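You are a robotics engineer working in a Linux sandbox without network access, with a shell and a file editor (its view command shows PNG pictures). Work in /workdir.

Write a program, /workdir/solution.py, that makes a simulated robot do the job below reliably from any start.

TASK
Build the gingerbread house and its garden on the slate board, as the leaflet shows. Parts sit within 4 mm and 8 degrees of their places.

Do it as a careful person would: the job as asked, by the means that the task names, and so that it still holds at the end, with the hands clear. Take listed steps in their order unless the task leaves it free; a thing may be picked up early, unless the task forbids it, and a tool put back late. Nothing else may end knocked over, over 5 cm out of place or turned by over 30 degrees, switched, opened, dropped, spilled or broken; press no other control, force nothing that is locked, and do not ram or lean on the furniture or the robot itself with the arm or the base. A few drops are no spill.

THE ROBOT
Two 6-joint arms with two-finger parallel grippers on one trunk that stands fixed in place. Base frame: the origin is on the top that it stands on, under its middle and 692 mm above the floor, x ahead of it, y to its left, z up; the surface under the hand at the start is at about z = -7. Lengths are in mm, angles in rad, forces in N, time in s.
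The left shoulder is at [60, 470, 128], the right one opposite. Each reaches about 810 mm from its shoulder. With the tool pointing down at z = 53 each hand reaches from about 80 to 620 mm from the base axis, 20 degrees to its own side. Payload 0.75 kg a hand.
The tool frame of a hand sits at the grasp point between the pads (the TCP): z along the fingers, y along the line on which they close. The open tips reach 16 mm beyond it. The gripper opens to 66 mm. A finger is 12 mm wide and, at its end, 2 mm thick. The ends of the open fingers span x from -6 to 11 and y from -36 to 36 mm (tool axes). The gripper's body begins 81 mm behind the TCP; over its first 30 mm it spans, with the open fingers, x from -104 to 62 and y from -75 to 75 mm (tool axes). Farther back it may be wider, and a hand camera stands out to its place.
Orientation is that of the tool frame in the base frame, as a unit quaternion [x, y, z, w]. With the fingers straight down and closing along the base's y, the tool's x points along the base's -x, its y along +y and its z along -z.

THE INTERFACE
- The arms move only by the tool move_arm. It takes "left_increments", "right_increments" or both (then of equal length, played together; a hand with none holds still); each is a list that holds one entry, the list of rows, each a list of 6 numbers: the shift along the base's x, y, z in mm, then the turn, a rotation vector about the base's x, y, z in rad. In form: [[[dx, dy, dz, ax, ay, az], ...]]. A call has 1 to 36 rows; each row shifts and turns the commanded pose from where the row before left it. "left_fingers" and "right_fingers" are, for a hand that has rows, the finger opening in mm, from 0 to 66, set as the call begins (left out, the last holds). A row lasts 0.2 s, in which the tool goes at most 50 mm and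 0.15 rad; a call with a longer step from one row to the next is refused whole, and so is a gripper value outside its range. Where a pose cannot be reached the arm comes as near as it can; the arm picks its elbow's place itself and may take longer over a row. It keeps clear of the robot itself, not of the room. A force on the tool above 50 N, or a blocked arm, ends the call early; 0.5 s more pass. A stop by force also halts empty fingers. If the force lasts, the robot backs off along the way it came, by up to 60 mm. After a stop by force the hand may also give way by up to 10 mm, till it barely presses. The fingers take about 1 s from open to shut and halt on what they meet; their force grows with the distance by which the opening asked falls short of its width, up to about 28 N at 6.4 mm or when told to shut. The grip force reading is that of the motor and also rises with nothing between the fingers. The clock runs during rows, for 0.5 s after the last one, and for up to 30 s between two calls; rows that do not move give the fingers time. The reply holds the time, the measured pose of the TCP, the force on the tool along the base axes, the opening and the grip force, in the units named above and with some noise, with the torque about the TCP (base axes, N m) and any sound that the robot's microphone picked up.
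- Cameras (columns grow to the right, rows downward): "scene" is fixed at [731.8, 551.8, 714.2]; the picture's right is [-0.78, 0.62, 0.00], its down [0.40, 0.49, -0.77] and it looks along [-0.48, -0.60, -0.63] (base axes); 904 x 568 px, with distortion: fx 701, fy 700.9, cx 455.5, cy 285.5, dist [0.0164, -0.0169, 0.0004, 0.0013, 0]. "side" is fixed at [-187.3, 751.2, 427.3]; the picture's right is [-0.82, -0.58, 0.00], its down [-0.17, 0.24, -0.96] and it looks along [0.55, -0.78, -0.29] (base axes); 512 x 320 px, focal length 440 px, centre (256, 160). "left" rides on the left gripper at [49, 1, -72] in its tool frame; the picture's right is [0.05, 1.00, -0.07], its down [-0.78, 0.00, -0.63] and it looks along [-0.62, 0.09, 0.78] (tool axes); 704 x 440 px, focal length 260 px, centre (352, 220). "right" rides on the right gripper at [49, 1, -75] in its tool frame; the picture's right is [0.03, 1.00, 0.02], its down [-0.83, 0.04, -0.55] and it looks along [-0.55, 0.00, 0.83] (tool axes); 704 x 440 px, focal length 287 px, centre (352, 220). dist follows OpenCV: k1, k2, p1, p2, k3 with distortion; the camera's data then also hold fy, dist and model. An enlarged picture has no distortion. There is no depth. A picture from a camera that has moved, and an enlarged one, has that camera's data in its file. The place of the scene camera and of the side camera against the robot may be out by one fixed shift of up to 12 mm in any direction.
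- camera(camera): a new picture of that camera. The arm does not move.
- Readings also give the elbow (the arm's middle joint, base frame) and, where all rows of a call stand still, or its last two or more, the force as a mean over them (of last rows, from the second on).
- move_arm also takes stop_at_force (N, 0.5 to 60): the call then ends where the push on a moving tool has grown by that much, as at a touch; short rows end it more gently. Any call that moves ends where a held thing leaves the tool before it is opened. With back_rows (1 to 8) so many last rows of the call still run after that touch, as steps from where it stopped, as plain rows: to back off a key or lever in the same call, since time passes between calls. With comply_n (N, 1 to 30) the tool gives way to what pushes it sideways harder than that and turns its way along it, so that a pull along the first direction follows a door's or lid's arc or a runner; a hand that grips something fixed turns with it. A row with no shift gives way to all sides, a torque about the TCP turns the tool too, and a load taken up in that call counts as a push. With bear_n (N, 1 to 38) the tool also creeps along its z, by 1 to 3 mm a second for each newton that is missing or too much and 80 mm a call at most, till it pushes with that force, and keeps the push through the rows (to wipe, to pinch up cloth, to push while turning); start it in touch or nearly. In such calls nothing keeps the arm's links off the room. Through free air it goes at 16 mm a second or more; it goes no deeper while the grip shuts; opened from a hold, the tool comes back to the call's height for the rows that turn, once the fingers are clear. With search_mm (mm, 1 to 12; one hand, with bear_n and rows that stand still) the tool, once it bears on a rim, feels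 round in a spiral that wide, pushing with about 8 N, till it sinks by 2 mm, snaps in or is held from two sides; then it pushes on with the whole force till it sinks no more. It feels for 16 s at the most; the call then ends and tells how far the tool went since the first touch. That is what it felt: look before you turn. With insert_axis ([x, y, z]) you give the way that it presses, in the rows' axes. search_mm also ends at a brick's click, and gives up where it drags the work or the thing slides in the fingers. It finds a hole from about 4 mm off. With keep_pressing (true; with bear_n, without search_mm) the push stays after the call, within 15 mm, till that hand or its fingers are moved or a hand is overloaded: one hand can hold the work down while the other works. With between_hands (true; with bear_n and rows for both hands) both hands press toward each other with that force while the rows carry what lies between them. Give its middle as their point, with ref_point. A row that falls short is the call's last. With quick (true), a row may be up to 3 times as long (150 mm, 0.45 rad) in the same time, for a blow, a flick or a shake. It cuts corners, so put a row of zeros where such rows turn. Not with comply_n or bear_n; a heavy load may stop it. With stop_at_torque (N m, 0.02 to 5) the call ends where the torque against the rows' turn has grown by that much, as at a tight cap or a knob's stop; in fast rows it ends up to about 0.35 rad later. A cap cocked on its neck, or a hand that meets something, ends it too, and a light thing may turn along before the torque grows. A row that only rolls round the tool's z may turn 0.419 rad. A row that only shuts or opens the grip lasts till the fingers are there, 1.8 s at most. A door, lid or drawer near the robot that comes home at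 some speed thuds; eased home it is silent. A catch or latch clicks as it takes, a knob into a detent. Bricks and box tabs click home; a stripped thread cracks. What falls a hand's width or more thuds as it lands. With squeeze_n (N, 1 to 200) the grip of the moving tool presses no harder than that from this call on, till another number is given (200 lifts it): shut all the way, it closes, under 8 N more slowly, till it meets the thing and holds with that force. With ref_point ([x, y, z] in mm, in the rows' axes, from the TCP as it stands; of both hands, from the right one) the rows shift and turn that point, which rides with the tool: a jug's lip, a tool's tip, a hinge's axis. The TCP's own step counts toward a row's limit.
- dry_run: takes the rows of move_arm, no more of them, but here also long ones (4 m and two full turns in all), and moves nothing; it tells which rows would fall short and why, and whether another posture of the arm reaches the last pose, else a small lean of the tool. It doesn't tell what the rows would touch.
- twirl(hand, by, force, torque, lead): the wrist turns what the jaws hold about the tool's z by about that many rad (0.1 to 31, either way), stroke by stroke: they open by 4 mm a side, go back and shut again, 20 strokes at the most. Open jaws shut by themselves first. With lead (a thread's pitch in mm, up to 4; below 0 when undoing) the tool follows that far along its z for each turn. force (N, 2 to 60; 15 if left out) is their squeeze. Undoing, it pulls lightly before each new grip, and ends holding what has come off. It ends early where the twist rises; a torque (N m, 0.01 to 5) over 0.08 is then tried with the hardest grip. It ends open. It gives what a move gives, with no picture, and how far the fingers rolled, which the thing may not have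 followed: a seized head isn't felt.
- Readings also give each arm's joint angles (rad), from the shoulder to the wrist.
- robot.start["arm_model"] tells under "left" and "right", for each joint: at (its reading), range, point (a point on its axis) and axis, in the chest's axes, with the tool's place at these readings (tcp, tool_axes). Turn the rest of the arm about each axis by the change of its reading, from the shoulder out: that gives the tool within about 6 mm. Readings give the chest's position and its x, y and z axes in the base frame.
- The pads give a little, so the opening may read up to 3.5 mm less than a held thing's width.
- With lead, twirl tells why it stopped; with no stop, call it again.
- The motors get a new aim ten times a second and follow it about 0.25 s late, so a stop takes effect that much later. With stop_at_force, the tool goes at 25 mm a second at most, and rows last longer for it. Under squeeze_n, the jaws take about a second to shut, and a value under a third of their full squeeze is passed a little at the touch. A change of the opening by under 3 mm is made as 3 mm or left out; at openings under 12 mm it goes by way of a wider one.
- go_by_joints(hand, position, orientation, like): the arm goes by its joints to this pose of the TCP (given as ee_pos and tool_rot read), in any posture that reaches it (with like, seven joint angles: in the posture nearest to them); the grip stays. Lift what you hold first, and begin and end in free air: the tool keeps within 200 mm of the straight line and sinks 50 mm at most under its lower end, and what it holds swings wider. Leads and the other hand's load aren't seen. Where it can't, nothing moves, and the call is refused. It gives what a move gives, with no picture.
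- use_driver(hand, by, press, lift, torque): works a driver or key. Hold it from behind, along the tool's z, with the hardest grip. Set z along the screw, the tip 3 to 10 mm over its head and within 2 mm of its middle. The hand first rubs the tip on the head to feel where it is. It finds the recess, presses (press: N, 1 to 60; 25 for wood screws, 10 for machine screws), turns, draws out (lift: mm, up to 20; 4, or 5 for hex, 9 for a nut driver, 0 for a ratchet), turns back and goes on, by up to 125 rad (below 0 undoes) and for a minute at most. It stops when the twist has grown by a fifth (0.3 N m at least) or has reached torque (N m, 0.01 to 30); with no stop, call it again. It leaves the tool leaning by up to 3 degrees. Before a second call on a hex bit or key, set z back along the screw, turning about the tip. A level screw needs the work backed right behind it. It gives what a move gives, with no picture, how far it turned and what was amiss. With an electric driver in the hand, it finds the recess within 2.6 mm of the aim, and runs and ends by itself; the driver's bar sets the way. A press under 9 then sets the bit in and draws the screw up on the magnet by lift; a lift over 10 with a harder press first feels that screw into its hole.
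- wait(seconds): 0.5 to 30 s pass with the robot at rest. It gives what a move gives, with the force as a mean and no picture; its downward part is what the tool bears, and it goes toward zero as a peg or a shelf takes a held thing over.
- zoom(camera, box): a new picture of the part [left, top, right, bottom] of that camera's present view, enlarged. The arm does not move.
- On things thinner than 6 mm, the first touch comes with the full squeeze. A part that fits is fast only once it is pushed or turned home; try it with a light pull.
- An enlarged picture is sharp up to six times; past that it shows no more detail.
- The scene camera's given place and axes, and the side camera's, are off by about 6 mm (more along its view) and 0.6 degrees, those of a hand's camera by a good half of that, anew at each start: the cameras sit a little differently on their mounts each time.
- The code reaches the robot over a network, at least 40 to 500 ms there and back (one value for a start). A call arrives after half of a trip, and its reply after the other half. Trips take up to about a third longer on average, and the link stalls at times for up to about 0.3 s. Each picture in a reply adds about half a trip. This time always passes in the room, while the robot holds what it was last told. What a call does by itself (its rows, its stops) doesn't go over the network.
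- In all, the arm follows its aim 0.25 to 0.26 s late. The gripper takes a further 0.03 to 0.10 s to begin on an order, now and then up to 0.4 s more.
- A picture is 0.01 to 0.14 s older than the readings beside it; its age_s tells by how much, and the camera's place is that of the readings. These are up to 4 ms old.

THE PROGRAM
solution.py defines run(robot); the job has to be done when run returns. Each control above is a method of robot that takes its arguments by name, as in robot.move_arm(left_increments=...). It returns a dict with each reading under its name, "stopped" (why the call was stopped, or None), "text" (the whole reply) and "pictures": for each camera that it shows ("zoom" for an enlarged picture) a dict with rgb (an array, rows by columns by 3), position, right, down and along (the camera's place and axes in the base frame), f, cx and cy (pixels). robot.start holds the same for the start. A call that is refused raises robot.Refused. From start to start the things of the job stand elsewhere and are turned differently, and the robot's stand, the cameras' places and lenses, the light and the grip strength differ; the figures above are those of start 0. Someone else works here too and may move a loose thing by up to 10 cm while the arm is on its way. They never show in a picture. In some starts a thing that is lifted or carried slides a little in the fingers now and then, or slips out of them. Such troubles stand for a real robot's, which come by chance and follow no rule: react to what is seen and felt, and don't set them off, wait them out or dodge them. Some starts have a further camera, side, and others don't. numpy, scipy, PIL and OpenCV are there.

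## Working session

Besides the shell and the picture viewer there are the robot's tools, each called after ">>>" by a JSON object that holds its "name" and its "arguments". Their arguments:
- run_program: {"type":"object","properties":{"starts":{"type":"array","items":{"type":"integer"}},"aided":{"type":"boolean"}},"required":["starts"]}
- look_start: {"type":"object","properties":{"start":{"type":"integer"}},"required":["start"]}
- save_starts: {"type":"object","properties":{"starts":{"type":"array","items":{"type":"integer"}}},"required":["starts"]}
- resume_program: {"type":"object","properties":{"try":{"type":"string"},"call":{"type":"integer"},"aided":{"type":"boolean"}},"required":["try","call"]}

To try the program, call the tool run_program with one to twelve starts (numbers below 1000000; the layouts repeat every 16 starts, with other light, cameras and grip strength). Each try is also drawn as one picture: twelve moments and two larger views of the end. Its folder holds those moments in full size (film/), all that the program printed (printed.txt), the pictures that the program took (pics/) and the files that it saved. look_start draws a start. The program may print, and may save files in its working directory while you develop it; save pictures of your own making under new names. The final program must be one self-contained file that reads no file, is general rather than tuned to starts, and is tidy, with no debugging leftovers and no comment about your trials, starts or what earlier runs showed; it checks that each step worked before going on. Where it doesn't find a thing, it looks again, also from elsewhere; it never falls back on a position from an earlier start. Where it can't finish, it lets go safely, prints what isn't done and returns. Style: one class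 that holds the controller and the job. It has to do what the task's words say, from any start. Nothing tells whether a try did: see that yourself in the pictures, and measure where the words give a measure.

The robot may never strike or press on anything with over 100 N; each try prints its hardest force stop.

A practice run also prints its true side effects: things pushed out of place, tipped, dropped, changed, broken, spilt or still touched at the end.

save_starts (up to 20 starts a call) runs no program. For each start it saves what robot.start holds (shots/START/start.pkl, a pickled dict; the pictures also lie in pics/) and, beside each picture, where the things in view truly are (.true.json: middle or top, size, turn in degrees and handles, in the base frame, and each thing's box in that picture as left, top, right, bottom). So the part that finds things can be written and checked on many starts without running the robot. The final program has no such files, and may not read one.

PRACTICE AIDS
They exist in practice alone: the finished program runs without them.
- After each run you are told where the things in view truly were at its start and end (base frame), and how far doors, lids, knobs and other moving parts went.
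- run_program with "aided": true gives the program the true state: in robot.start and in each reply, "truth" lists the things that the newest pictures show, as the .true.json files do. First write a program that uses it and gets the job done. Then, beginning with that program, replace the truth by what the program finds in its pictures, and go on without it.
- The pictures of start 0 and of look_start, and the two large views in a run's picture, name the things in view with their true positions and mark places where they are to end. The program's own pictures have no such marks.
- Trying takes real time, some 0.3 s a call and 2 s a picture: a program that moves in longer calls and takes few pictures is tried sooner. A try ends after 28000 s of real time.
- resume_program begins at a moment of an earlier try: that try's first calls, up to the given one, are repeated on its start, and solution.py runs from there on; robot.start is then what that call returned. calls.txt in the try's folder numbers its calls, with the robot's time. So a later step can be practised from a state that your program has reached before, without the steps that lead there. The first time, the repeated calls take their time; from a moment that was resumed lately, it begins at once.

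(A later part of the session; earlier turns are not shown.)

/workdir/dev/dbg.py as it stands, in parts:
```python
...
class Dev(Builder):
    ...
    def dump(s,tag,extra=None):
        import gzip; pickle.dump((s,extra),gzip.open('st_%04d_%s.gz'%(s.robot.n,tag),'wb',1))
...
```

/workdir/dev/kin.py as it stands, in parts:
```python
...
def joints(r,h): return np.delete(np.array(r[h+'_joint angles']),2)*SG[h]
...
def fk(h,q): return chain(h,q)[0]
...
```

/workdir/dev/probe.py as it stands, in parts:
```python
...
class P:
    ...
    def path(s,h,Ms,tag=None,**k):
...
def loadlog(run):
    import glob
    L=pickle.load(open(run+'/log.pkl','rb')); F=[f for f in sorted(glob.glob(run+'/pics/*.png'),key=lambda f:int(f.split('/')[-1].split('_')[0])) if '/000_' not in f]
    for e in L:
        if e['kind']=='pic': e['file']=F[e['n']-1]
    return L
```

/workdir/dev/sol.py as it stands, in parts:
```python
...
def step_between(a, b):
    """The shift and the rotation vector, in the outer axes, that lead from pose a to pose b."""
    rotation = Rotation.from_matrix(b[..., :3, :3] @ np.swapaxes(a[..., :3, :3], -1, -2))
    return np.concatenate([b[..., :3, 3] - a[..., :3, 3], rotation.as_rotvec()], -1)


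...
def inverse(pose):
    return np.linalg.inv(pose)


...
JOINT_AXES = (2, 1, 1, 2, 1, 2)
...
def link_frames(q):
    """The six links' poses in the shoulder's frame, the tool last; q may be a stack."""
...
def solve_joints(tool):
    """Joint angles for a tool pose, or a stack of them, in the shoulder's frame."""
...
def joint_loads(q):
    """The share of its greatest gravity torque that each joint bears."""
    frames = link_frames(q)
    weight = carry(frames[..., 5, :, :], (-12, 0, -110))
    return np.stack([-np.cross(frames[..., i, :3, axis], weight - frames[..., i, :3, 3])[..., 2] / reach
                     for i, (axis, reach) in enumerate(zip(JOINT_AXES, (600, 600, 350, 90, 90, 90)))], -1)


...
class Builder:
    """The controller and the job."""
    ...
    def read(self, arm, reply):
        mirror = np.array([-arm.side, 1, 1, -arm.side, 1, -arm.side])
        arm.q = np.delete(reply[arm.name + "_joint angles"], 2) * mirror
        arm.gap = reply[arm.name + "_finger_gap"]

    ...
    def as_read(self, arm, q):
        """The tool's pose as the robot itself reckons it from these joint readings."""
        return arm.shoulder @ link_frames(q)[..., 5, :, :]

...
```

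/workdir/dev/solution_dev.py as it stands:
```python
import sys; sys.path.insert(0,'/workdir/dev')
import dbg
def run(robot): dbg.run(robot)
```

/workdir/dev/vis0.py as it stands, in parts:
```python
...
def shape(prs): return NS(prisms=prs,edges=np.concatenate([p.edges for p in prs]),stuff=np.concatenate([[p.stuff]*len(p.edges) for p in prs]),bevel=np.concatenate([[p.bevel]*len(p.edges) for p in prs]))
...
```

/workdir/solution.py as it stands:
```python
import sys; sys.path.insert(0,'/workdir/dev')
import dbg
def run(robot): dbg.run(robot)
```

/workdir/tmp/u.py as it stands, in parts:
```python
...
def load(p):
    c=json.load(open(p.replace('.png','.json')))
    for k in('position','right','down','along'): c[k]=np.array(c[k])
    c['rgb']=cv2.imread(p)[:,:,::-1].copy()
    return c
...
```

View /workdir/tmp/a.png

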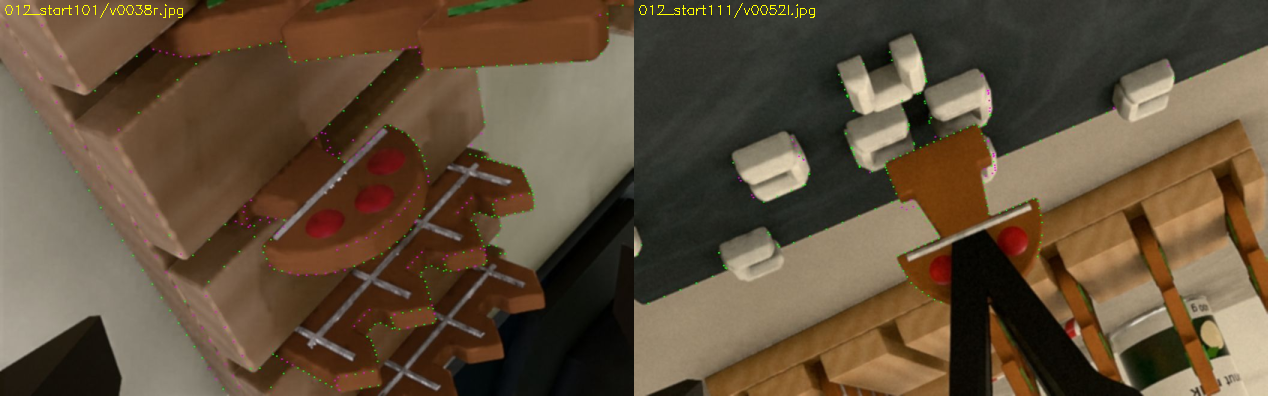

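```bash
cd /workdir && cat > dev/probe_fric.py <<'E'
import sys; sys.path.insert(0,'/workdir/dev')
from sol import *
import pickle
def run(robot):
    b=Builder(robot); L=[]; rng=np.random.default_rng(1)
    def go(ways,tag,hold=0):
        moves=[]
        for a,w in zip(b.arms,ways):
            P=[a.command]+list(b.as_read(a,w)); a.command=P[-1]
            moves.append((a,np.array([step_between(x,y) for x,y in zip(P,P[1:])]+[np.zeros(6)]*hold)))
        r=robot.move_arm(**{a.name+'_increments':[m.tolist()] for a,m in moves})
        if r['stopped'] or 'reach' in r['text']: print(r['text'][:100])
        for a,w in zip(b.arms,ways):
            b.read(a,r); L.append(dict(arm=a.name,tag=tag,q=a.q,cmd=w[-1],w=np.r_[r[a.name+'_ft_force'],r[a.name+'_wrist_torque']],hold=hold,text=r['text'],keys=list(r),t=r['t']))
    cur=[solve_joints(inverse(a.shoulder)@a.command) for a in b.arms]
    for k,q in enumerate([(-.75,.2,1.3,.2,1.4,-1.),(-.9,-.2,1.9,-.5,1.1,.5),(-.55,.45,.8,0,1.8,-.5)]):
        Q=[np.array(q)*(a.side,1,1,a.side,1,a.side) for a in b.arms]
        go([np.linspace(c,x,20)[1:] for c,x in zip(cur,Q)],(k,'far')); cur=Q
        go([c[None] for c in cur],(k,'still'),2); go([c[None] for c in cur],(k,'still'))
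        for sgn in (1,-1,-1,1,1,-1):
            for i in range(7):
                cur=[c+sgn*np.array([.003,.006,-.005,.004,.004,.004]) for c in cur]; go([c[None] for c in cur],(k,'ramp'),3*(i==6))
        for i in range(25):
            cur=[x+(c-x)*.7+rng.normal(size=6)*np.array([.006,.018,.014,.01,.01,.01]) for c,x in zip(cur,Q)]; go([c[None] for c in cur],(k,'rand'))
    pickle.dump(L,open('fric.pkl','wb'))
E
cp dev/probe_fric.py solution.py
```

```text
(no output)
```

>>> {"name": "run_program", "arguments": {"starts": [111,101], "aided": true}}

```text
start 111: the program ran to its end; ended at 206 s after 210 calls; force stops 0; side effects: none; picture: runs/013_start111/film.png
truly, at the start (base frame, mm): slate board middle [318.0, 66.0, 0.0], turned -6.0 degrees; gingerbread side wall middle [403.0, 369.0, 46.0], turned 106.0 degrees; gingerbread side wall middle [445.0, 381.0, 46.0], turned 106.0 degrees; gingerbread gable middle [488.0, 393.0, 74.0], turned 106.0 degrees; gingerbread gable middle [530.0, 405.0, 74.0], turned 106.0 degrees; gingerbread lower tree half middle [379.0, -215.0, 48.0], turned -84.0 degrees; gingerbread lower tree half middle [339.0, -220.0, 48.0], turned -84.0 degrees; gingerbread upper tree half middle [298.0, -224.0, 48.0], turned -84.0 degrees; gingerbread upper tree half middle [257.0, -229.0, 48.0], turned -84.0 degrees; gingerbread fence middle [135.0, -243.0, 25.0], turned 96.0 degrees; gingerbread fence middle [176.0, -238.0, 25.0], turned 96.0 degrees; gingerbread toadstool middle [217.0, -233.0, 29.0], turned 97.0 degrees; gingerbread roof panel middle [318.0, 345.0, 50.0], turned 106.0 degrees; gingerbread roof panel middle [361.0, 357.0, 50.0], turned 106.0 degrees; candy stick middle [250.0, -454.0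, -3.0], turned 31.0 degrees; narrow biscuit rack middle [257.0, -229.0, 5.0], turned -84.0 degrees
truly, at the end (base frame, mm): slate board middle [318.0, 66.0, 0.0], turned -6.0 degrees; gingerbread side wall middle [403.0, 369.0, 46.0], turned 106.0 degrees; gingerbread side wall middle [445.0, 381.0, 46.0], turned 106.0 degrees; gingerbread gable middle [488.0, 393.0, 74.0], turned 106.0 degrees; gingerbread gable middle [530.0, 405.0, 74.0], turned 106.0 degrees; gingerbread lower tree half middle [379.0, -215.0, 48.0], turned -84.0 degrees; gingerbread lower tree half middle [339.0, -220.0, 48.0], turned -84.0 degrees; gingerbread upper tree half middle [298.0, -224.0, 48.0], turned -84.0 degrees; gingerbread upper tree half middle [257.0, -229.0, 48.0], turned -84.0 degrees; gingerbread fence middle [135.0, -243.0, 25.0], turned 96.0 degrees; gingerbread fence middle [176.0, -238.0, 25.0], turned 96.0 degrees; gingerbread toadstool middle [217.0, -233.0, 29.0], turned 97.0 degrees; gingerbread roof panel middle [318.0, 345.0, 50.0], turned 106.0 degrees; gingerbread roof panel middle [361.0, 357.0, 50.0], turned 106.0 degrees; candy stick middle [250.0, -454.0, -3.0], turned 31.0 degrees; hob cream bottle middle [567.0, -3.0, 116.0], turned -160.0 degrees

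start 101: the program ran to its end; ended at 210 s after 210 calls; force stops 0; side effects: none; picture: runs/013_start101/film.png
truly, at the start (base frame, mm): slate board middle [301.0, -78.0, 4.0], turned -73.0 degrees; gingerbread side wall middle [129.0, 252.0, 48.0], turned 80.0 degrees; gingerbread side wall middle [170.0, 245.0, 48.0], turned 80.0 degrees; gingerbread gable middle [294.0, 223.0, 74.0], turned 80.0 degrees; gingerbread gable middle [335.0, 216.0, 74.0], turned 80.0 degrees; gingerbread lower tree half middle [350.0, -330.0, 50.0], turned 95.0 degrees; gingerbread lower tree half middle [466.0, -319.0, 50.0], turned -85.0 degrees; gingerbread upper tree half middle [428.0, -323.0, 50.0], turned 95.0 degrees; gingerbread upper tree half middle [389.0, -326.0, 50.0], turned -85.0 degrees; gingerbread fence middle [234.0, -340.0, 28.0], turned 95.0 degrees; gingerbread fence middle [273.0, -337.0, 28.0], turned 95.0 degrees; gingerbread toadstool middle [311.0, -316.0, 32.0], turned 95.0 degrees; gingerbread roof panel middle [211.0, 238.0, 52.0], turned 80.0 degrees; gingerbread roof panel middle [252.0, 231.0, 52.0], turned 80.0 degrees; candy stick middle [127.0, -272.0, 1.0], turned -8.0 degrees; rooibos box middle [539.0, -30.0, 50.0], turned 121.0 degrees
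truly, at the end (base frame, mm): slate board middle [301.0, -78.0, 4.0], turned -73.0 degrees; gingerbread side wall middle [129.0, 252.0, 48.0], turned 80.0 degrees; gingerbread side wall middle [170.0, 245.0, 48.0], turned 80.0 degrees; gingerbread gable middle [294.0, 223.0, 74.0], turned 80.0 degrees; gingerbread gable middle [335.0, 216.0, 74.0], turned 80.0 degrees; gingerbread lower tree half middle [350.0, -330.0, 50.0], turned 95.0 degrees; gingerbread lower tree half middle [466.0, -319.0, 50.0], turned -85.0 degrees; gingerbread upper tree half middle [428.0, -323.0, 50.0], turned 95.0 degrees; gingerbread upper tree half middle [389.0, -326.0, 50.0], turned -85.0 degrees; gingerbread fence middle [234.0, -340.0, 28.0], turned 95.0 degrees; gingerbread fence middle [273.0, -337.0, 28.0], turned 95.0 degrees; gingerbread toadstool middle [311.0, -316.0, 32.0], turned 95.0 degrees; gingerbread roof panel middle [211.0, 238.0, 52.0], turned 80.0 degrees; gingerbread roof panel middle [252.0, 231.0, 52.0], turned 80.0 degrees; candy stick middle [127.0, -272.0, 1.0], turned -8.0 degrees; leaflet middle [605.0, -391.0, 130.0], turned -88.0 degrees
```

```bash
cd /workdir && cp dev/solution_dev.py solution.py; python3 -c "import matplotlib; print(matplotlib.__version__)"; cat > tmp/plot.py <<'E'
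import numpy as np,cv2
COL=[(200,60,0),(0,0,220),(0,150,0),(160,0,160),(0,140,200),(90,90,90)]
def panel(series,title='',w=330,h=230,lines=True):
    im=np.full((h,w,3),255,np.uint8); A=np.concatenate([np.c_[x,y] for x,y in series]); lo,hi=A.min(0),A.max(0); sp=np.maximum(hi-lo,1e-9)
    f=lambda P:np.c_[8+(P[:,0]-lo[0])/sp[0]*(w-16),h-16-(P[:,1]-lo[1])/sp[1]*(h-32)].astype(np.int32)
    o=f(np.zeros((1,2)))[0]; cv2.line(im,(int(o[0]),0),(int(o[0]),h),(210,)*3); cv2.line(im,(0,int(o[1])),(w,int(o[1])),(210,)*3)
    for i,(x,y) in enumerate(series):
        P=f(np.c_[x,y])
        if lines: cv2.polylines(im,[P],False,COL[i%6],1,cv2.LINE_AA)
        for p in P: cv2.circle(im,tuple(p.tolist()),2 if lines else 1,COL[i%6],-1)
    cv2.putText(im,title,(3,12),0,.42,(0,0,0)); cv2.putText(im,'x %.3g..%.3g  y %.3g..%.3g'%(lo[0],hi[0],lo[1],hi[1]),(3,h-3),0,.42,(0,0,0)); cv2.rectangle(im,(0,0),(w-1,h-1),(0,0,0)); return im
def grid(rows,f='/workdir/tmp/a.png'): cv2.imwrite(f,np.vstack([np.hstack(r) for r in rows]))
E
cat > tmp/fr2.py <<'E'
import sys,pickle; sys.path[:0]=['/workdir/dev','/workdir/tmp']
from sol import *
from plot import *
np.set_printoptions(precision=2,suppress=True,linewidth=200)
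def tau(q,w):
    F=link_frames(q); ax=F[range(6),:3,JOINT_AXES]; return np.cross(ax,F[5,:3,3]-F[:,:3,3])@w[:3]/1000+ax@w[3:]
def get(n,h,k):
    L=[e for e in pickle.load(open(f'/workdir/runs/013_start{n}/fric.pkl','rb')) if e['arm']==h and e['tag'][0]==k]
    return L,np.array([e['q'] for e in L])*1e3,np.array([e['cmd'] for e in L])*1e3,np.array([tau(e['q'],e['w']) for e in L])
if __name__=='__main__':
    rows=[]
    for n,h,k in((111,'right',0),(111,'right',2),(101,'left',1)):
        L,q,c,t=get(n,h,k); s=slice(0,45); r=slice(45,None)
        rows.append([panel([(c[s,j]-c[0,j],q[s,j]-c[0,j])],f'{n}{h[0]}{k} j{j} q vs cmd') for j in range(6)])
        rows.append([panel([((q-c)[s,j],t[s,j]),((q-c)[r,j],t[r,j])],'tau vs lag',lines=False) for j in range(6)])
    grid(rows); print(L[1]['text'],L[1]['keys'])
E
python3 tmp/fr2.py
```

```text
t: 75.3
left_ee_pos: [222.7, 129.2, 230.0]
left_tool_rot: [0.557, 0.782, -0.262, 0.099]
left_ft_force: [8.5, -7.9, 4.0]
left_mean force: [8.16, -8.23, 3.98]
left_wrist_torque: [0.28, 0.17, -0.14]
left_finger_gap: 66.1
left_grip_force: 0.0
left_joint angles: [0.894, -0.176, 0.0, 1.866, 0.496, 1.143, -0.483]
left_elbow: [63.9, 464.7, 434.1]
right_ee_pos: [221.2, -130.6, 224.7]
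right_tool_rot: [-0.558, 0.78, 0.264, 0.1]
right_ft_force: [7.9, 8.5, 3.1]
right_mean force: [6.78, 8.25, 3.13]
right_wrist_torque: [-0.23, 0.09, 0.12]
right_finger_gap: 66.1
right_grip_force: 0.1
right_joint angles: [0.894, -0.183, 0.0, 1.892, 0.506, 1.122, -0.501]
right_elbow: [63.2, -466.9, 434.0]
left joints allow a turn about the tool's z of: [2.443, -3.491]
right joints allow a turn about the tool's z of: [3.491, -2.443]
chest position: [-0.1, 0.0, 128.0]
chest axes: [[1.0, 0.0, 0.0], [0.0, 1.0, 0.0], [0.0, 0.0, 1.0]] ['stopped', 'text', 't', 'left_ee_pos', 'left_tool_rot', 'left_ft_force', 'left_mean force', 'left_wrist_torque', 'left_finger_gap', 'left_grip_force', 'left_joint angles', 'left_elbow', 'right_ee_pos', 'right_tool_rot', 'right_ft_force', 'right_mean force', 'right_wrist_torque', 'right_finger_gap', 'right_grip_force', 'right_joint angles', 'right_elbow', "left joints allow a turn about the tool's z of", "right joints allow a turn about the tool's z of", 'chest position', 'chest axes', 'truth', 'pictures']Traceback (most recent call last):
  File "<string>", line 1, in <module>
    import matplotlib; print(matplotlib.__version__)
    ^^^^^^^^^^^^^^^^^
ModuleNotFoundError: No module named 'matplotlib'
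```

View /workdir/tmp/a.png

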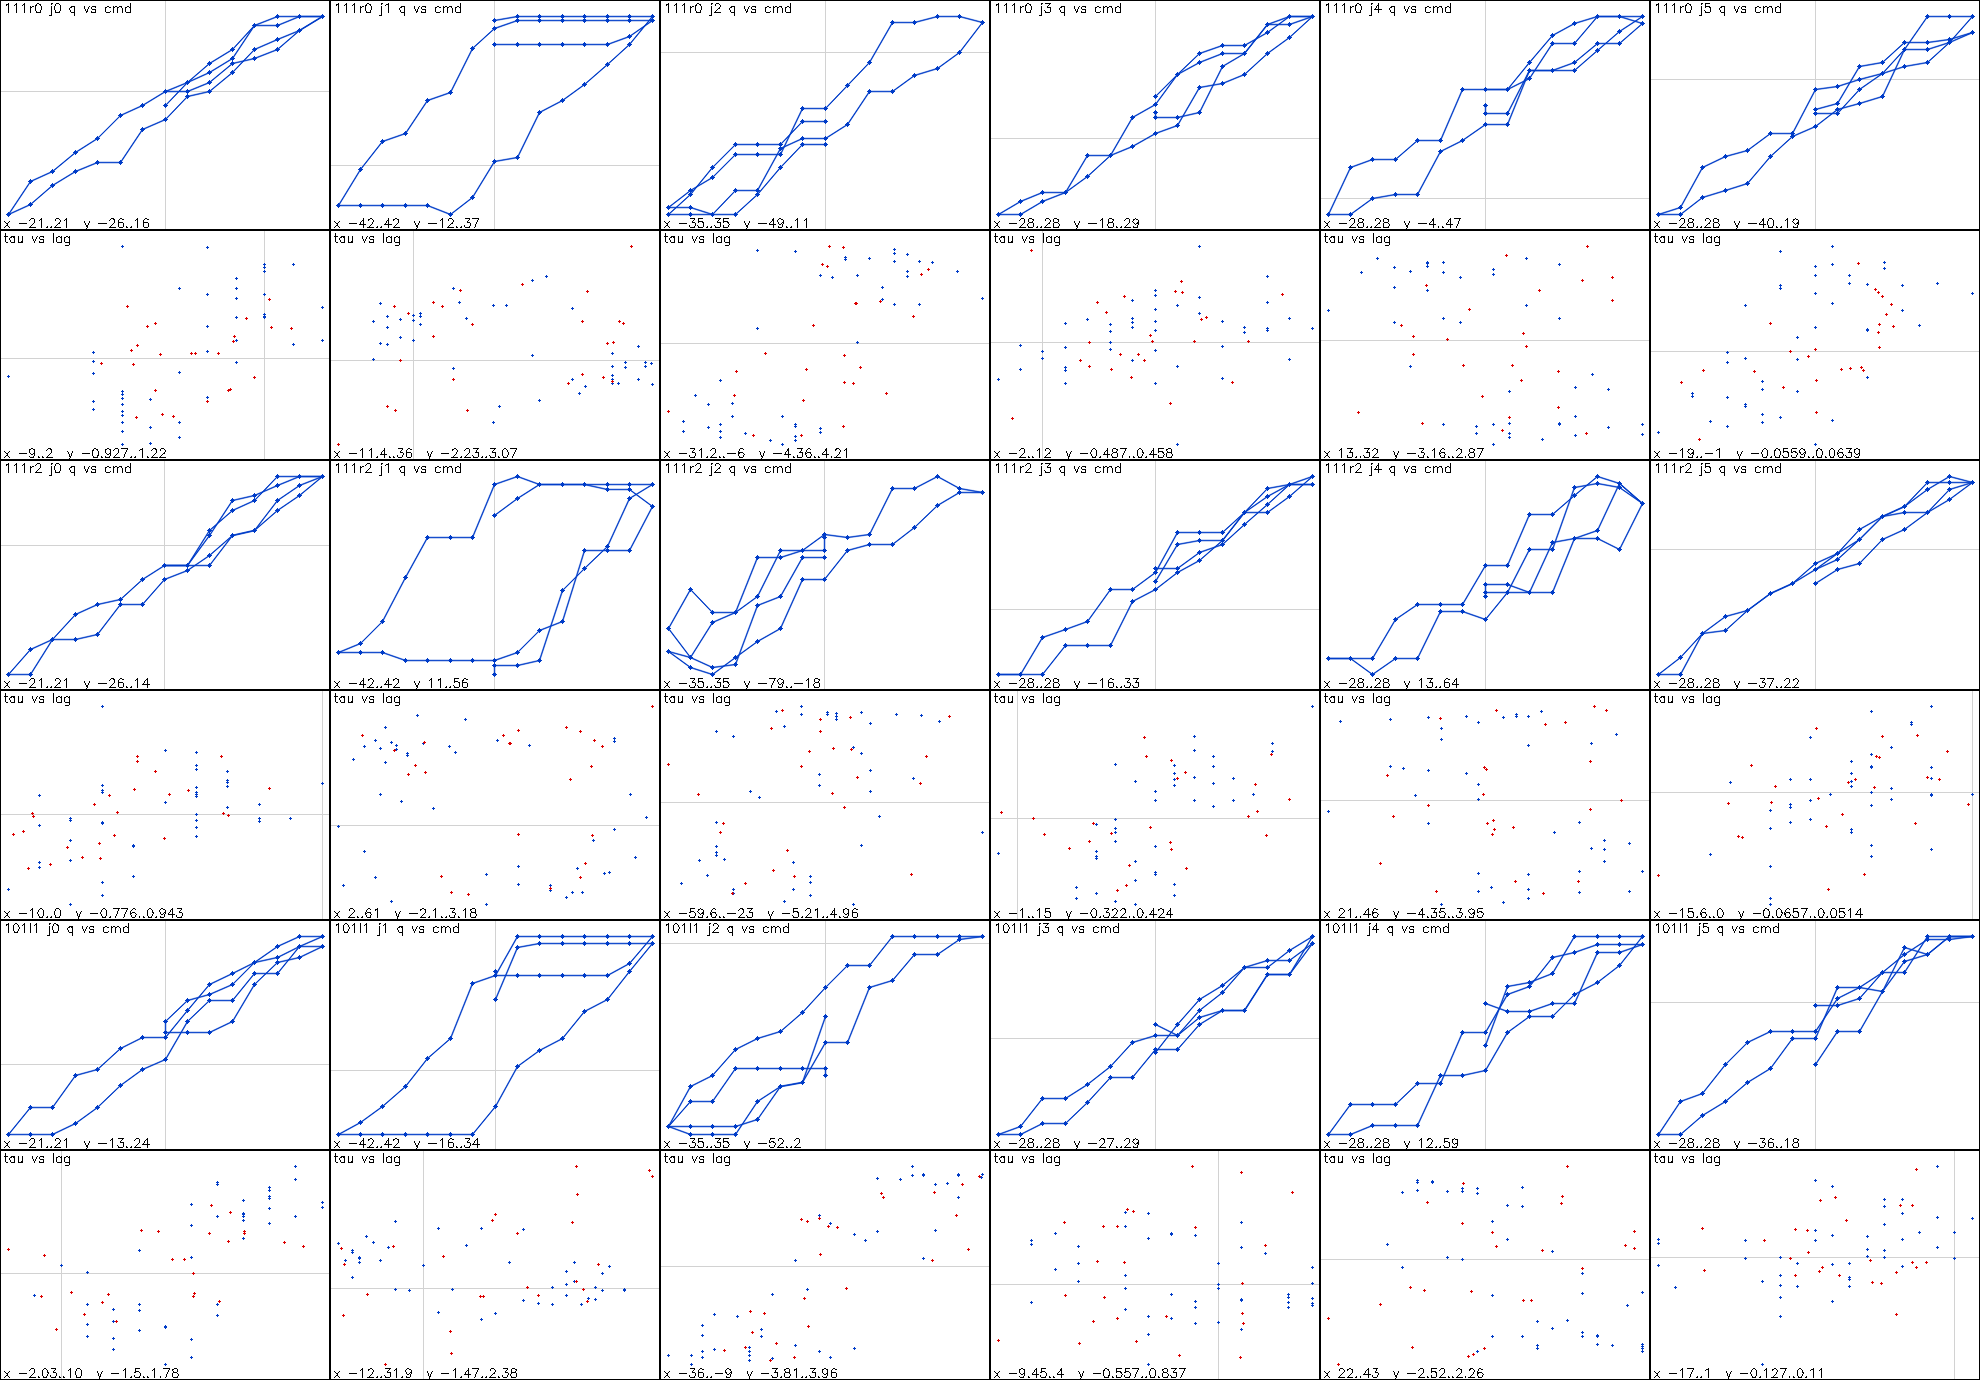

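```bash
cd /workdir && cat > tmp/fr3.py <<'E'
from fr2 import *
def tau2(q,w,d):
    F=link_frames(q); ax=F[range(6),:3,JOINT_AXES]; return np.cross(ax,F[5,:3,3]-d*F[5,:3,2]-F[:,:3,3])@w[:3]/1000+ax@w[3:]
if __name__=='__main__':
  for d in (0,100,130,160,180,200,220):
    C=[];S=[]
    for n in(111,101):
        for h in('left','right'):
            for k in range(3):
                L,q,c,_=get(n,h,k); t=np.array([tau2(e['q'],e['w'],d) for e in L])
                C.append([np.corrcoef((q-c)[:,j],t[:,j])[0,1] for j in range(6)]); S.append(t.std(0))
    print(d,np.mean(C,0),np.mean(S,0))
  rows=[]
  for n,h,k in((111,'right',0),(111,'right',2),(101,'left',1)):
    L,q,c,_=get(n,h,k); t=np.array([tau2(e['q'],e['w'],200) for e in L]); s=slice(0,45); r=slice(45,None)
    rows.append([panel([((q-c)[s,j],t[s,j])],'tau vs lag') for j in range(6)])
  grid(rows)
E
cd tmp; python3 fr3.py
```

```text
0 [ 0.43 -0.11  0.7   0.4  -0.39  0.37] [0.52 1.17 3.05 0.26 2.08 0.04]
100 [ 0.5   0.77  0.7   0.49 -0.34  0.37] [0.37 0.9  1.99 0.15 0.97 0.04]
130 [ 0.53  0.91  0.69  0.53 -0.28  0.37] [0.34 1.05 1.67 0.12 0.65 0.04]
160 [ 0.55  0.96  0.68  0.59 -0.1   0.37] [0.31 1.27 1.37 0.1  0.35 0.04]
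180 [0.55 0.96 0.66 0.61 0.22 0.37] [0.3  1.44 1.17 0.08 0.21 0.04]
200 [0.54 0.96 0.62 0.59 0.53 0.37] [0.29 1.63 0.99 0.08 0.27 0.04]
220 [0.51 0.96 0.54 0.51 0.55 0.37] [0.29 1.82 0.83 0.08 0.45 0.04]
```

View /workdir/tmp/a.png

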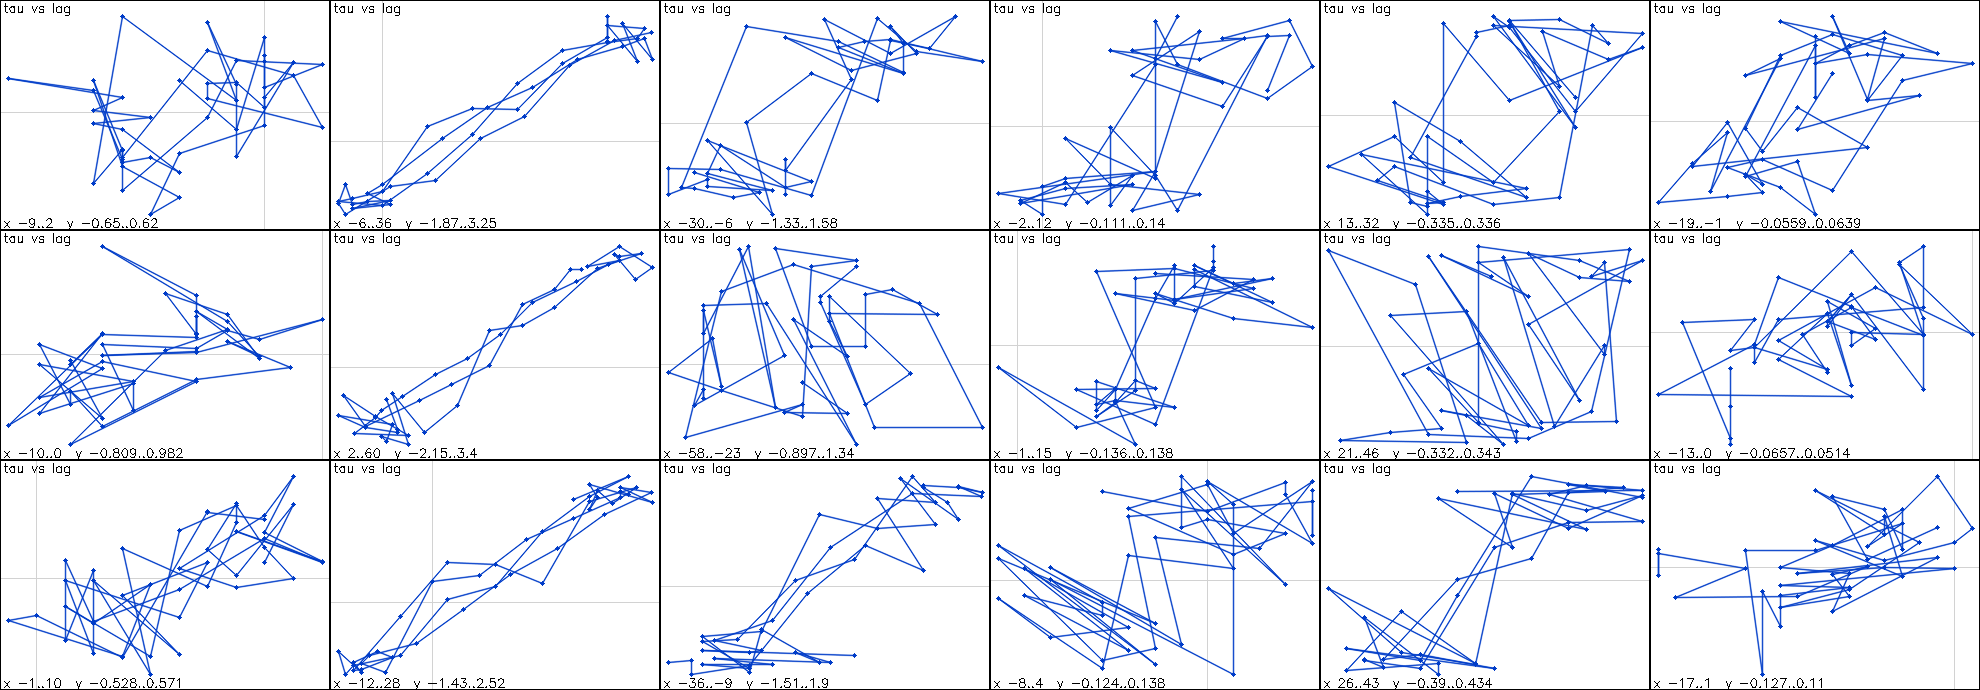

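```bash
cd /workdir; cat > tmp/fr4.py <<'E'
from fr3 import *
def jac(q):
    F=link_frames(q); ax=F[range(6),:3,JOINT_AXES]; return np.r_[np.cross(ax,F[5,:3,3]-F[:,:3,3]).T,ax.T]
D=[]
for n in(111,101):
    for h in('left','right'):
        for k in range(3):
            L,q,c,_=get(n,h,k); t=np.array([tau2(e['q'],e['w'],199.8) for e in L]); dq=np.diff(q,axis=0); lag=(q-c)[1:]; T=t[1:]
            m=lambda A,s:np.array([A[s*dq[:,j]>2.5,j].mean() for j in range(6)])
            dc=np.diff(c,axis=0); ramp=np.zeros(len(dc),bool); ramp[[6,7,8,*range(15,23),*range(29,37),43]]=True
            r=lambda A,s:np.array([A[ramp&(s*dc[:,j]>0),j].mean() for j in range(6)])
            print(n,h[0],k,'load',joint_loads(q[0]/1e3)[1:3],'fric',(m(T,-1)-m(T,1))/2,'bias',((m(T,-1)+m(T,1))/2)[1:3],'half',np.round((r(lag,-1)-r(lag,1))/2,1))
            D.append((q,c,t))
K=np.array([.12,.117,.18,.035,.07,.012])
rows=[]
for q,c,t in D:
    e=(q-c)-t/K; e-=e.mean(0); x=e@jac(q[0]/1e3).T; x[:,:3]/=1e3
    print('jit',e.std(0),'cart',x.std(0),'ac',np.array([np.corrcoef(e[1:,j],e[:-1,j])[0,1] for j in (2,3,4)]))
for q,c,t in D[3:6]:
    e=(q-c)-t/K; e-=e.mean(0); rows.append([panel([(np.arange(len(e)),e[:,j])],'j%d'%j,w=490) for j in (1,2,3,4)])
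grid(rows)
E
cd tmp; python3 fr4.py
```

```text
111 l 0 load [0.74 0.93] fric [0.18 2.08 1.23 0.08 0.29 0.03] bias [0.61 0.23] half [ 2.2 20.9 10.1  2.8  6.8 -0.5]
111 l 1 load [0.57 0.96] fric [0.2  1.73 1.41 0.09 0.32 0.02] bias [0.55 0.14] half [ 2.8 17.5 10.2  2.9  5.9  2.1]
111 l 2 load [0.81 0.86] fric [0.28 2.14 0.63 0.07 0.29 0.01] bias [0.55 0.18] half [ 1.8 21.8  5.7  3.8  2.9  0.9]
111 r 0 load [0.75 0.93] fric [0.15 1.98 1.03 0.08 0.23 0.02] bias [0.73 0.15] half [ 1.8 18.4  6.6  3.1  4.4  2. ]
111 r 1 load [0.57 0.96] fric [0.16 1.45 1.3  0.09 0.26 0.03] bias [0.41 0.15] half [-0.3 15.5  8.6  5.4  7.  -1.1]
111 r 2 load [0.81 0.86] fric [0.21 2.23 0.63 0.08 0.26 0.01] bias [0.59 0.28] half [ 1.8 22.   8.2  2.5  5.7  0.1]
101 l 0 load [0.75 0.93] fric [0.19 2.15 1.32 0.06 0.27 0.03] bias [0.62 0.19] half [ 1.9 19.6  9.   3.6  6.   0.2]
101 l 1 load [0.57 0.96] fric [0.26 1.66 1.46 0.09 0.34 0.03] bias [0.49 0.22] half [ 2.4 15.5  6.9  2.   3.6  1.6]
101 l 2 load [0.81 0.86] fric [0.24 2.24 0.55 0.07 0.24 0.01] bias [0.66 0.18] half [ 3.4 22.2  9.   2.4  6.3  1.6]
101 r 0 load [0.74 0.93] fric [0.31 2.08 1.01 0.07 0.22 0.03] bias [0.71 0.14] half [ 2.6 19.4  8.4  2.2  4.   2.5]
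101 r 1 load [0.57 0.96] fric [0.26 1.65 1.21 0.08 0.21 0.03] bias [0.49 0.2 ] half [ 2.3 15.8  7.5  3.   3.8  1.5]
101 r 2 load [0.81 0.87] fric [0.23 2.24 0.59 0.06 0.17 0.02] bias [0.66 0.09] half [ 2.5 21.8  9.6  1.7  6.   1.4]
jit [2.14 4.01 5.2  2.63 4.47 3.66] cart [0.74 0.86 1.63 3.89 3.43 4.28] ac [0.33 0.15 0.23]
jit [2.66 3.14 3.41 3.3  3.25 5.48] cart [0.87 0.57 1.13 3.36 3.98 4.32] ac [0.43 0.11 0.02]
jit [2.15 5.34 6.2  2.78 4.94 3.  ] cart [0.82 0.97 1.68 3.62 4.71 3.77] ac [ 0.38  0.14 -0.08]
jit [2.73 3.36 4.43 2.45 4.1  3.18] cart [0.92 0.96 1.6  3.16 3.48 3.94] ac [0.09 0.26 0.03]
jit [2.85 3.39 3.16 3.6  3.77 4.98] cart [0.9  0.61 1.19 3.24 4.   4.71] ac [0.12 0.02 0.17]
jit [2.65 5.36 8.61 2.79 6.3  3.05] cart [0.76 1.13 1.83 3.23 4.84 4.09] ac [ 0.48 -0.17  0.23]
jit [2.09 3.39 5.46 3.15 4.75 4.03] cart [0.7  0.77 1.42 3.58 3.34 3.98] ac [0.2  0.15 0.03]
jit [2.33 3.6  4.23 2.98 3.42 4.66] cart [0.89 0.72 1.17 3.28 3.6  4.36] ac [ 0.26 -0.19 -0.07]
jit [ 2.51  6.76 10.46  2.86  6.41  3.56] cart [1.   1.09 2.02 3.85 4.68 3.95] ac [0.62 0.17 0.34]
jit [2.55 3.69 5.06 2.44 4.05 3.11] cart [0.85 1.01 1.4  3.35 3.52 3.55] ac [0.58 0.   0.38]
jit [2.94 3.15 3.23 3.26 3.4  4.83] cart [0.85 0.71 1.17 3.37 3.75 4.56] ac [0.39 0.24 0.07]
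jit [2.74 5.81 8.84 2.75 5.64 3.65] cart [0.96 1.13 1.86 3.1  5.2  4.26] ac [ 0.64 -0.05  0.25]
```

```bash
cd /workdir && cat > tmp/fr5.py <<'E'
from fr3 import *
import probe,glob
def jac(q):
    F=link_frames(q); ax=F[range(6),:3,JOINT_AXES]; return np.r_[np.cross(ax,F[5,:3,3]-F[:,:3,3]).T,ax.T]
def slack(q): return (np.array([2.2,2,1,2.5,3,1.2])+np.array([0,24,8,2,5,0])*np.abs(joint_loads(q)))*1e-3
K=np.array([100,105,135,27,50,20.])
def sense(q,w): return -np.clip((tau2(q,w,199.8)-np.array([0,.83,.2,0,0,0])*joint_loads(q))/K/slack(q),-1,1)
A=[]
for run in sorted(glob.glob('/workdir/runs/009*')+glob.glob('/workdir/runs/010*')+glob.glob('/workdir/runs/005*')):
    L=probe.loadlog(run)
    for h in('left','right'):
        R=[]
        for e in L:
            if e['kind']=='move' and e.get('hand',h)==h:
                q=probe.joints(e['r'],h); w=np.r_[e['r'][h+'_ft_force'],e['r'][h+'_wrist_torque']]
                R.append((q,step_between(probe.fk(h,q+sense(q,w)*slack(q)),e['cmd'][h]),sense(q,w)))
        A.append((run[-12:],h,R))
W=np.array([1,1,1,200,200,200.])
for run,h,R in A[4:8]:
    print(run,h); print(np.array([np.r_[r[1]*[1,1,1,1e3,1e3,1e3],r[2]] for r in R]))
def feats(q): return np.c_[jac(q)[:,1:5]*joint_loads(q)[1:5]]
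Xs=[];Ys=[]
for run,h,R in A:
    F=np.array([feats(r[0])*W[:,None] for r in R]); y=np.array([r[1]*W for r in R]); Xs.append(F-F.mean(0)); Ys.append(y-y.mean(0))
Xa=np.concatenate(Xs); Ya=np.concatenate(Ys); c=np.linalg.lstsq(Xa.reshape(-1,Xa.shape[-1]),Ya.ravel())[0]; print(c*1e3,Ya.std(0),(Ya-Xa@c).std(0))
M=np.array([np.mean([r[1]-feats(r[0])@c for r in R],0)*W for _,_,R in A]); print(M.mean(0),M.std(0))
for x,y in list(zip(Xs,Ys))[:4]: print(len(y),(y-x@c).std(0))
E
cd tmp; python3 fr5.py
```

```text
009_start100 left
[[ -1.95   1.74   4.31 -10.6  -12.22   0.6   -1.     0.99  -0.96  -0.8    1.    -1.  ]
 [ -0.88  -0.12   0.78 -23.9   -3.72  -5.83  -0.52  -0.78   1.     0.53  -1.    -0.94]
 [ -0.68   0.72  -0.37 -13.84 -10.43  -1.2    1.     0.62  -1.    -1.     1.     0.58]
 [ -1.25   1.9    0.28 -12.68  -1.65  -1.5   -0.87   1.    -1.     0.71   1.    -0.78]
 [ -0.81   2.39   3.5  -12.12 -21.94  -0.64   0.77   0.94  -0.98   0.15  -0.44   0.71]
 [ -0.78   1.27   2.78 -15.28 -18.59  -3.09  -0.95  -0.95   1.     1.    -1.     0.99]
 [ -0.35   1.65  -1.01 -12.1  -19.7   -3.19   0.81  -0.91   1.     0.93  -0.77   1.  ]]
009_start100 right
[[ -2.46  -1.1   -3.83  13.15 -12.21   0.97  -0.95  -0.73   1.     0.13   1.    -0.84]
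 [ -0.96  -0.3   -7.35  18.71  -3.61  -1.63   0.15  -1.     1.     1.    -1.     1.  ]
 [ -1.87   0.17  -6.29  10.27 -11.7    3.6   -1.     0.99  -1.     1.     1.    -1.  ]
 [ -0.72  -1.83  -7.03  10.61  -5.15  -0.37   1.     0.77  -1.    -0.15   1.    -1.  ]
 [ -1.94  -1.94  -3.13  20.52 -21.83   3.65  -1.     1.    -1.    -0.66  -1.     1.  ]
 [ -1.62  -0.38  -5.44  21.6  -18.77   6.5    0.82  -1.     1.    -1.    -1.    -1.  ]
 [ -0.36  -1.2   -6.54  17.84 -21.49   5.24  -1.    -0.94   1.    -0.53  -1.    -1.  ]]
009_start101 left
[[ -3.36   0.55  -1.65  -5.42 -10.93   2.4    1.    -1.     1.    -1.     1.     1.  ]
 [ -1.57   1.45  -4.48 -21.86  -2.84   2.11  -0.52  -1.     1.    -1.    -1.    -1.  ]
 [ -1.7   -0.13  -4.75  -9.09  -2.73  -6.69   1.     0.83  -1.    -1.     1.     1.  ]
 [ -1.72   3.55  -4.22  -2.9   -3.46  -3.32  -1.     1.    -1.     1.     1.    -0.43]
 [ -1.77   2.79  -2.35 -11.82 -21.96   0.59   0.41   1.    -1.     0.58   0.21   0.28]
 [ -1.43   2.66  -1.29 -26.94 -29.98  -2.69  -1.    -1.     1.     1.    -1.     1.  ]
 [ -0.8    0.69  -5.16 -19.95 -24.4   -4.88   0.22  -0.87   1.     0.64  -1.     1.  ]]
009_start101 right
[[ -1.5   -3.02   1.93   7.42 -10.03  -1.15  -0.37   1.    -0.83   1.     1.    -1.  ]
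 [ -1.05   0.27   0.38  21.34  -2.07  -1.75   0.78  -0.85   1.     1.    -1.     1.  ]
 [ -0.75  -0.7   -1.09  17.24  -4.92   5.55  -0.6    1.    -1.     1.     1.    -1.  ]
 [ -1.37  -0.12  -0.84  14.01  -3.57   7.4   -1.     1.    -0.99  -0.82   1.     0.13]
 [ -2.08  -0.91   2.23   9.46 -17.75   5.42  -1.     0.9   -1.    -0.39  -1.    -0.78]
 [ -0.35  -2.53   3.94  26.29 -25.66   6.49   1.    -0.76   1.    -1.    -1.    -1.  ]
 [  1.12  -0.28   0.74  15.8  -18.94   6.05  -1.    -1.     1.    -0.78  -1.    -1.  ]]
[-33.13  -3.17 -12.7  -15.6 ] [0.97 1.15 2.12 1.74 1.63 0.79] [0.92 0.89 1.18 1.59 1.53 0.79]
[ 0.26  0.   -8.5   0.04  0.18  0.04] [0.47 0.73 2.22 0.92 0.7  0.53]
63 [0.91 0.82 1.95 2.29 2.01 1.  ]
63 [0.91 0.88 0.97 1.72 1.6  0.97]
63 [1.   0.82 1.09 1.69 1.51 0.89]
63 [1.01 0.96 1.47 2.17 2.08 0.9 ]
```

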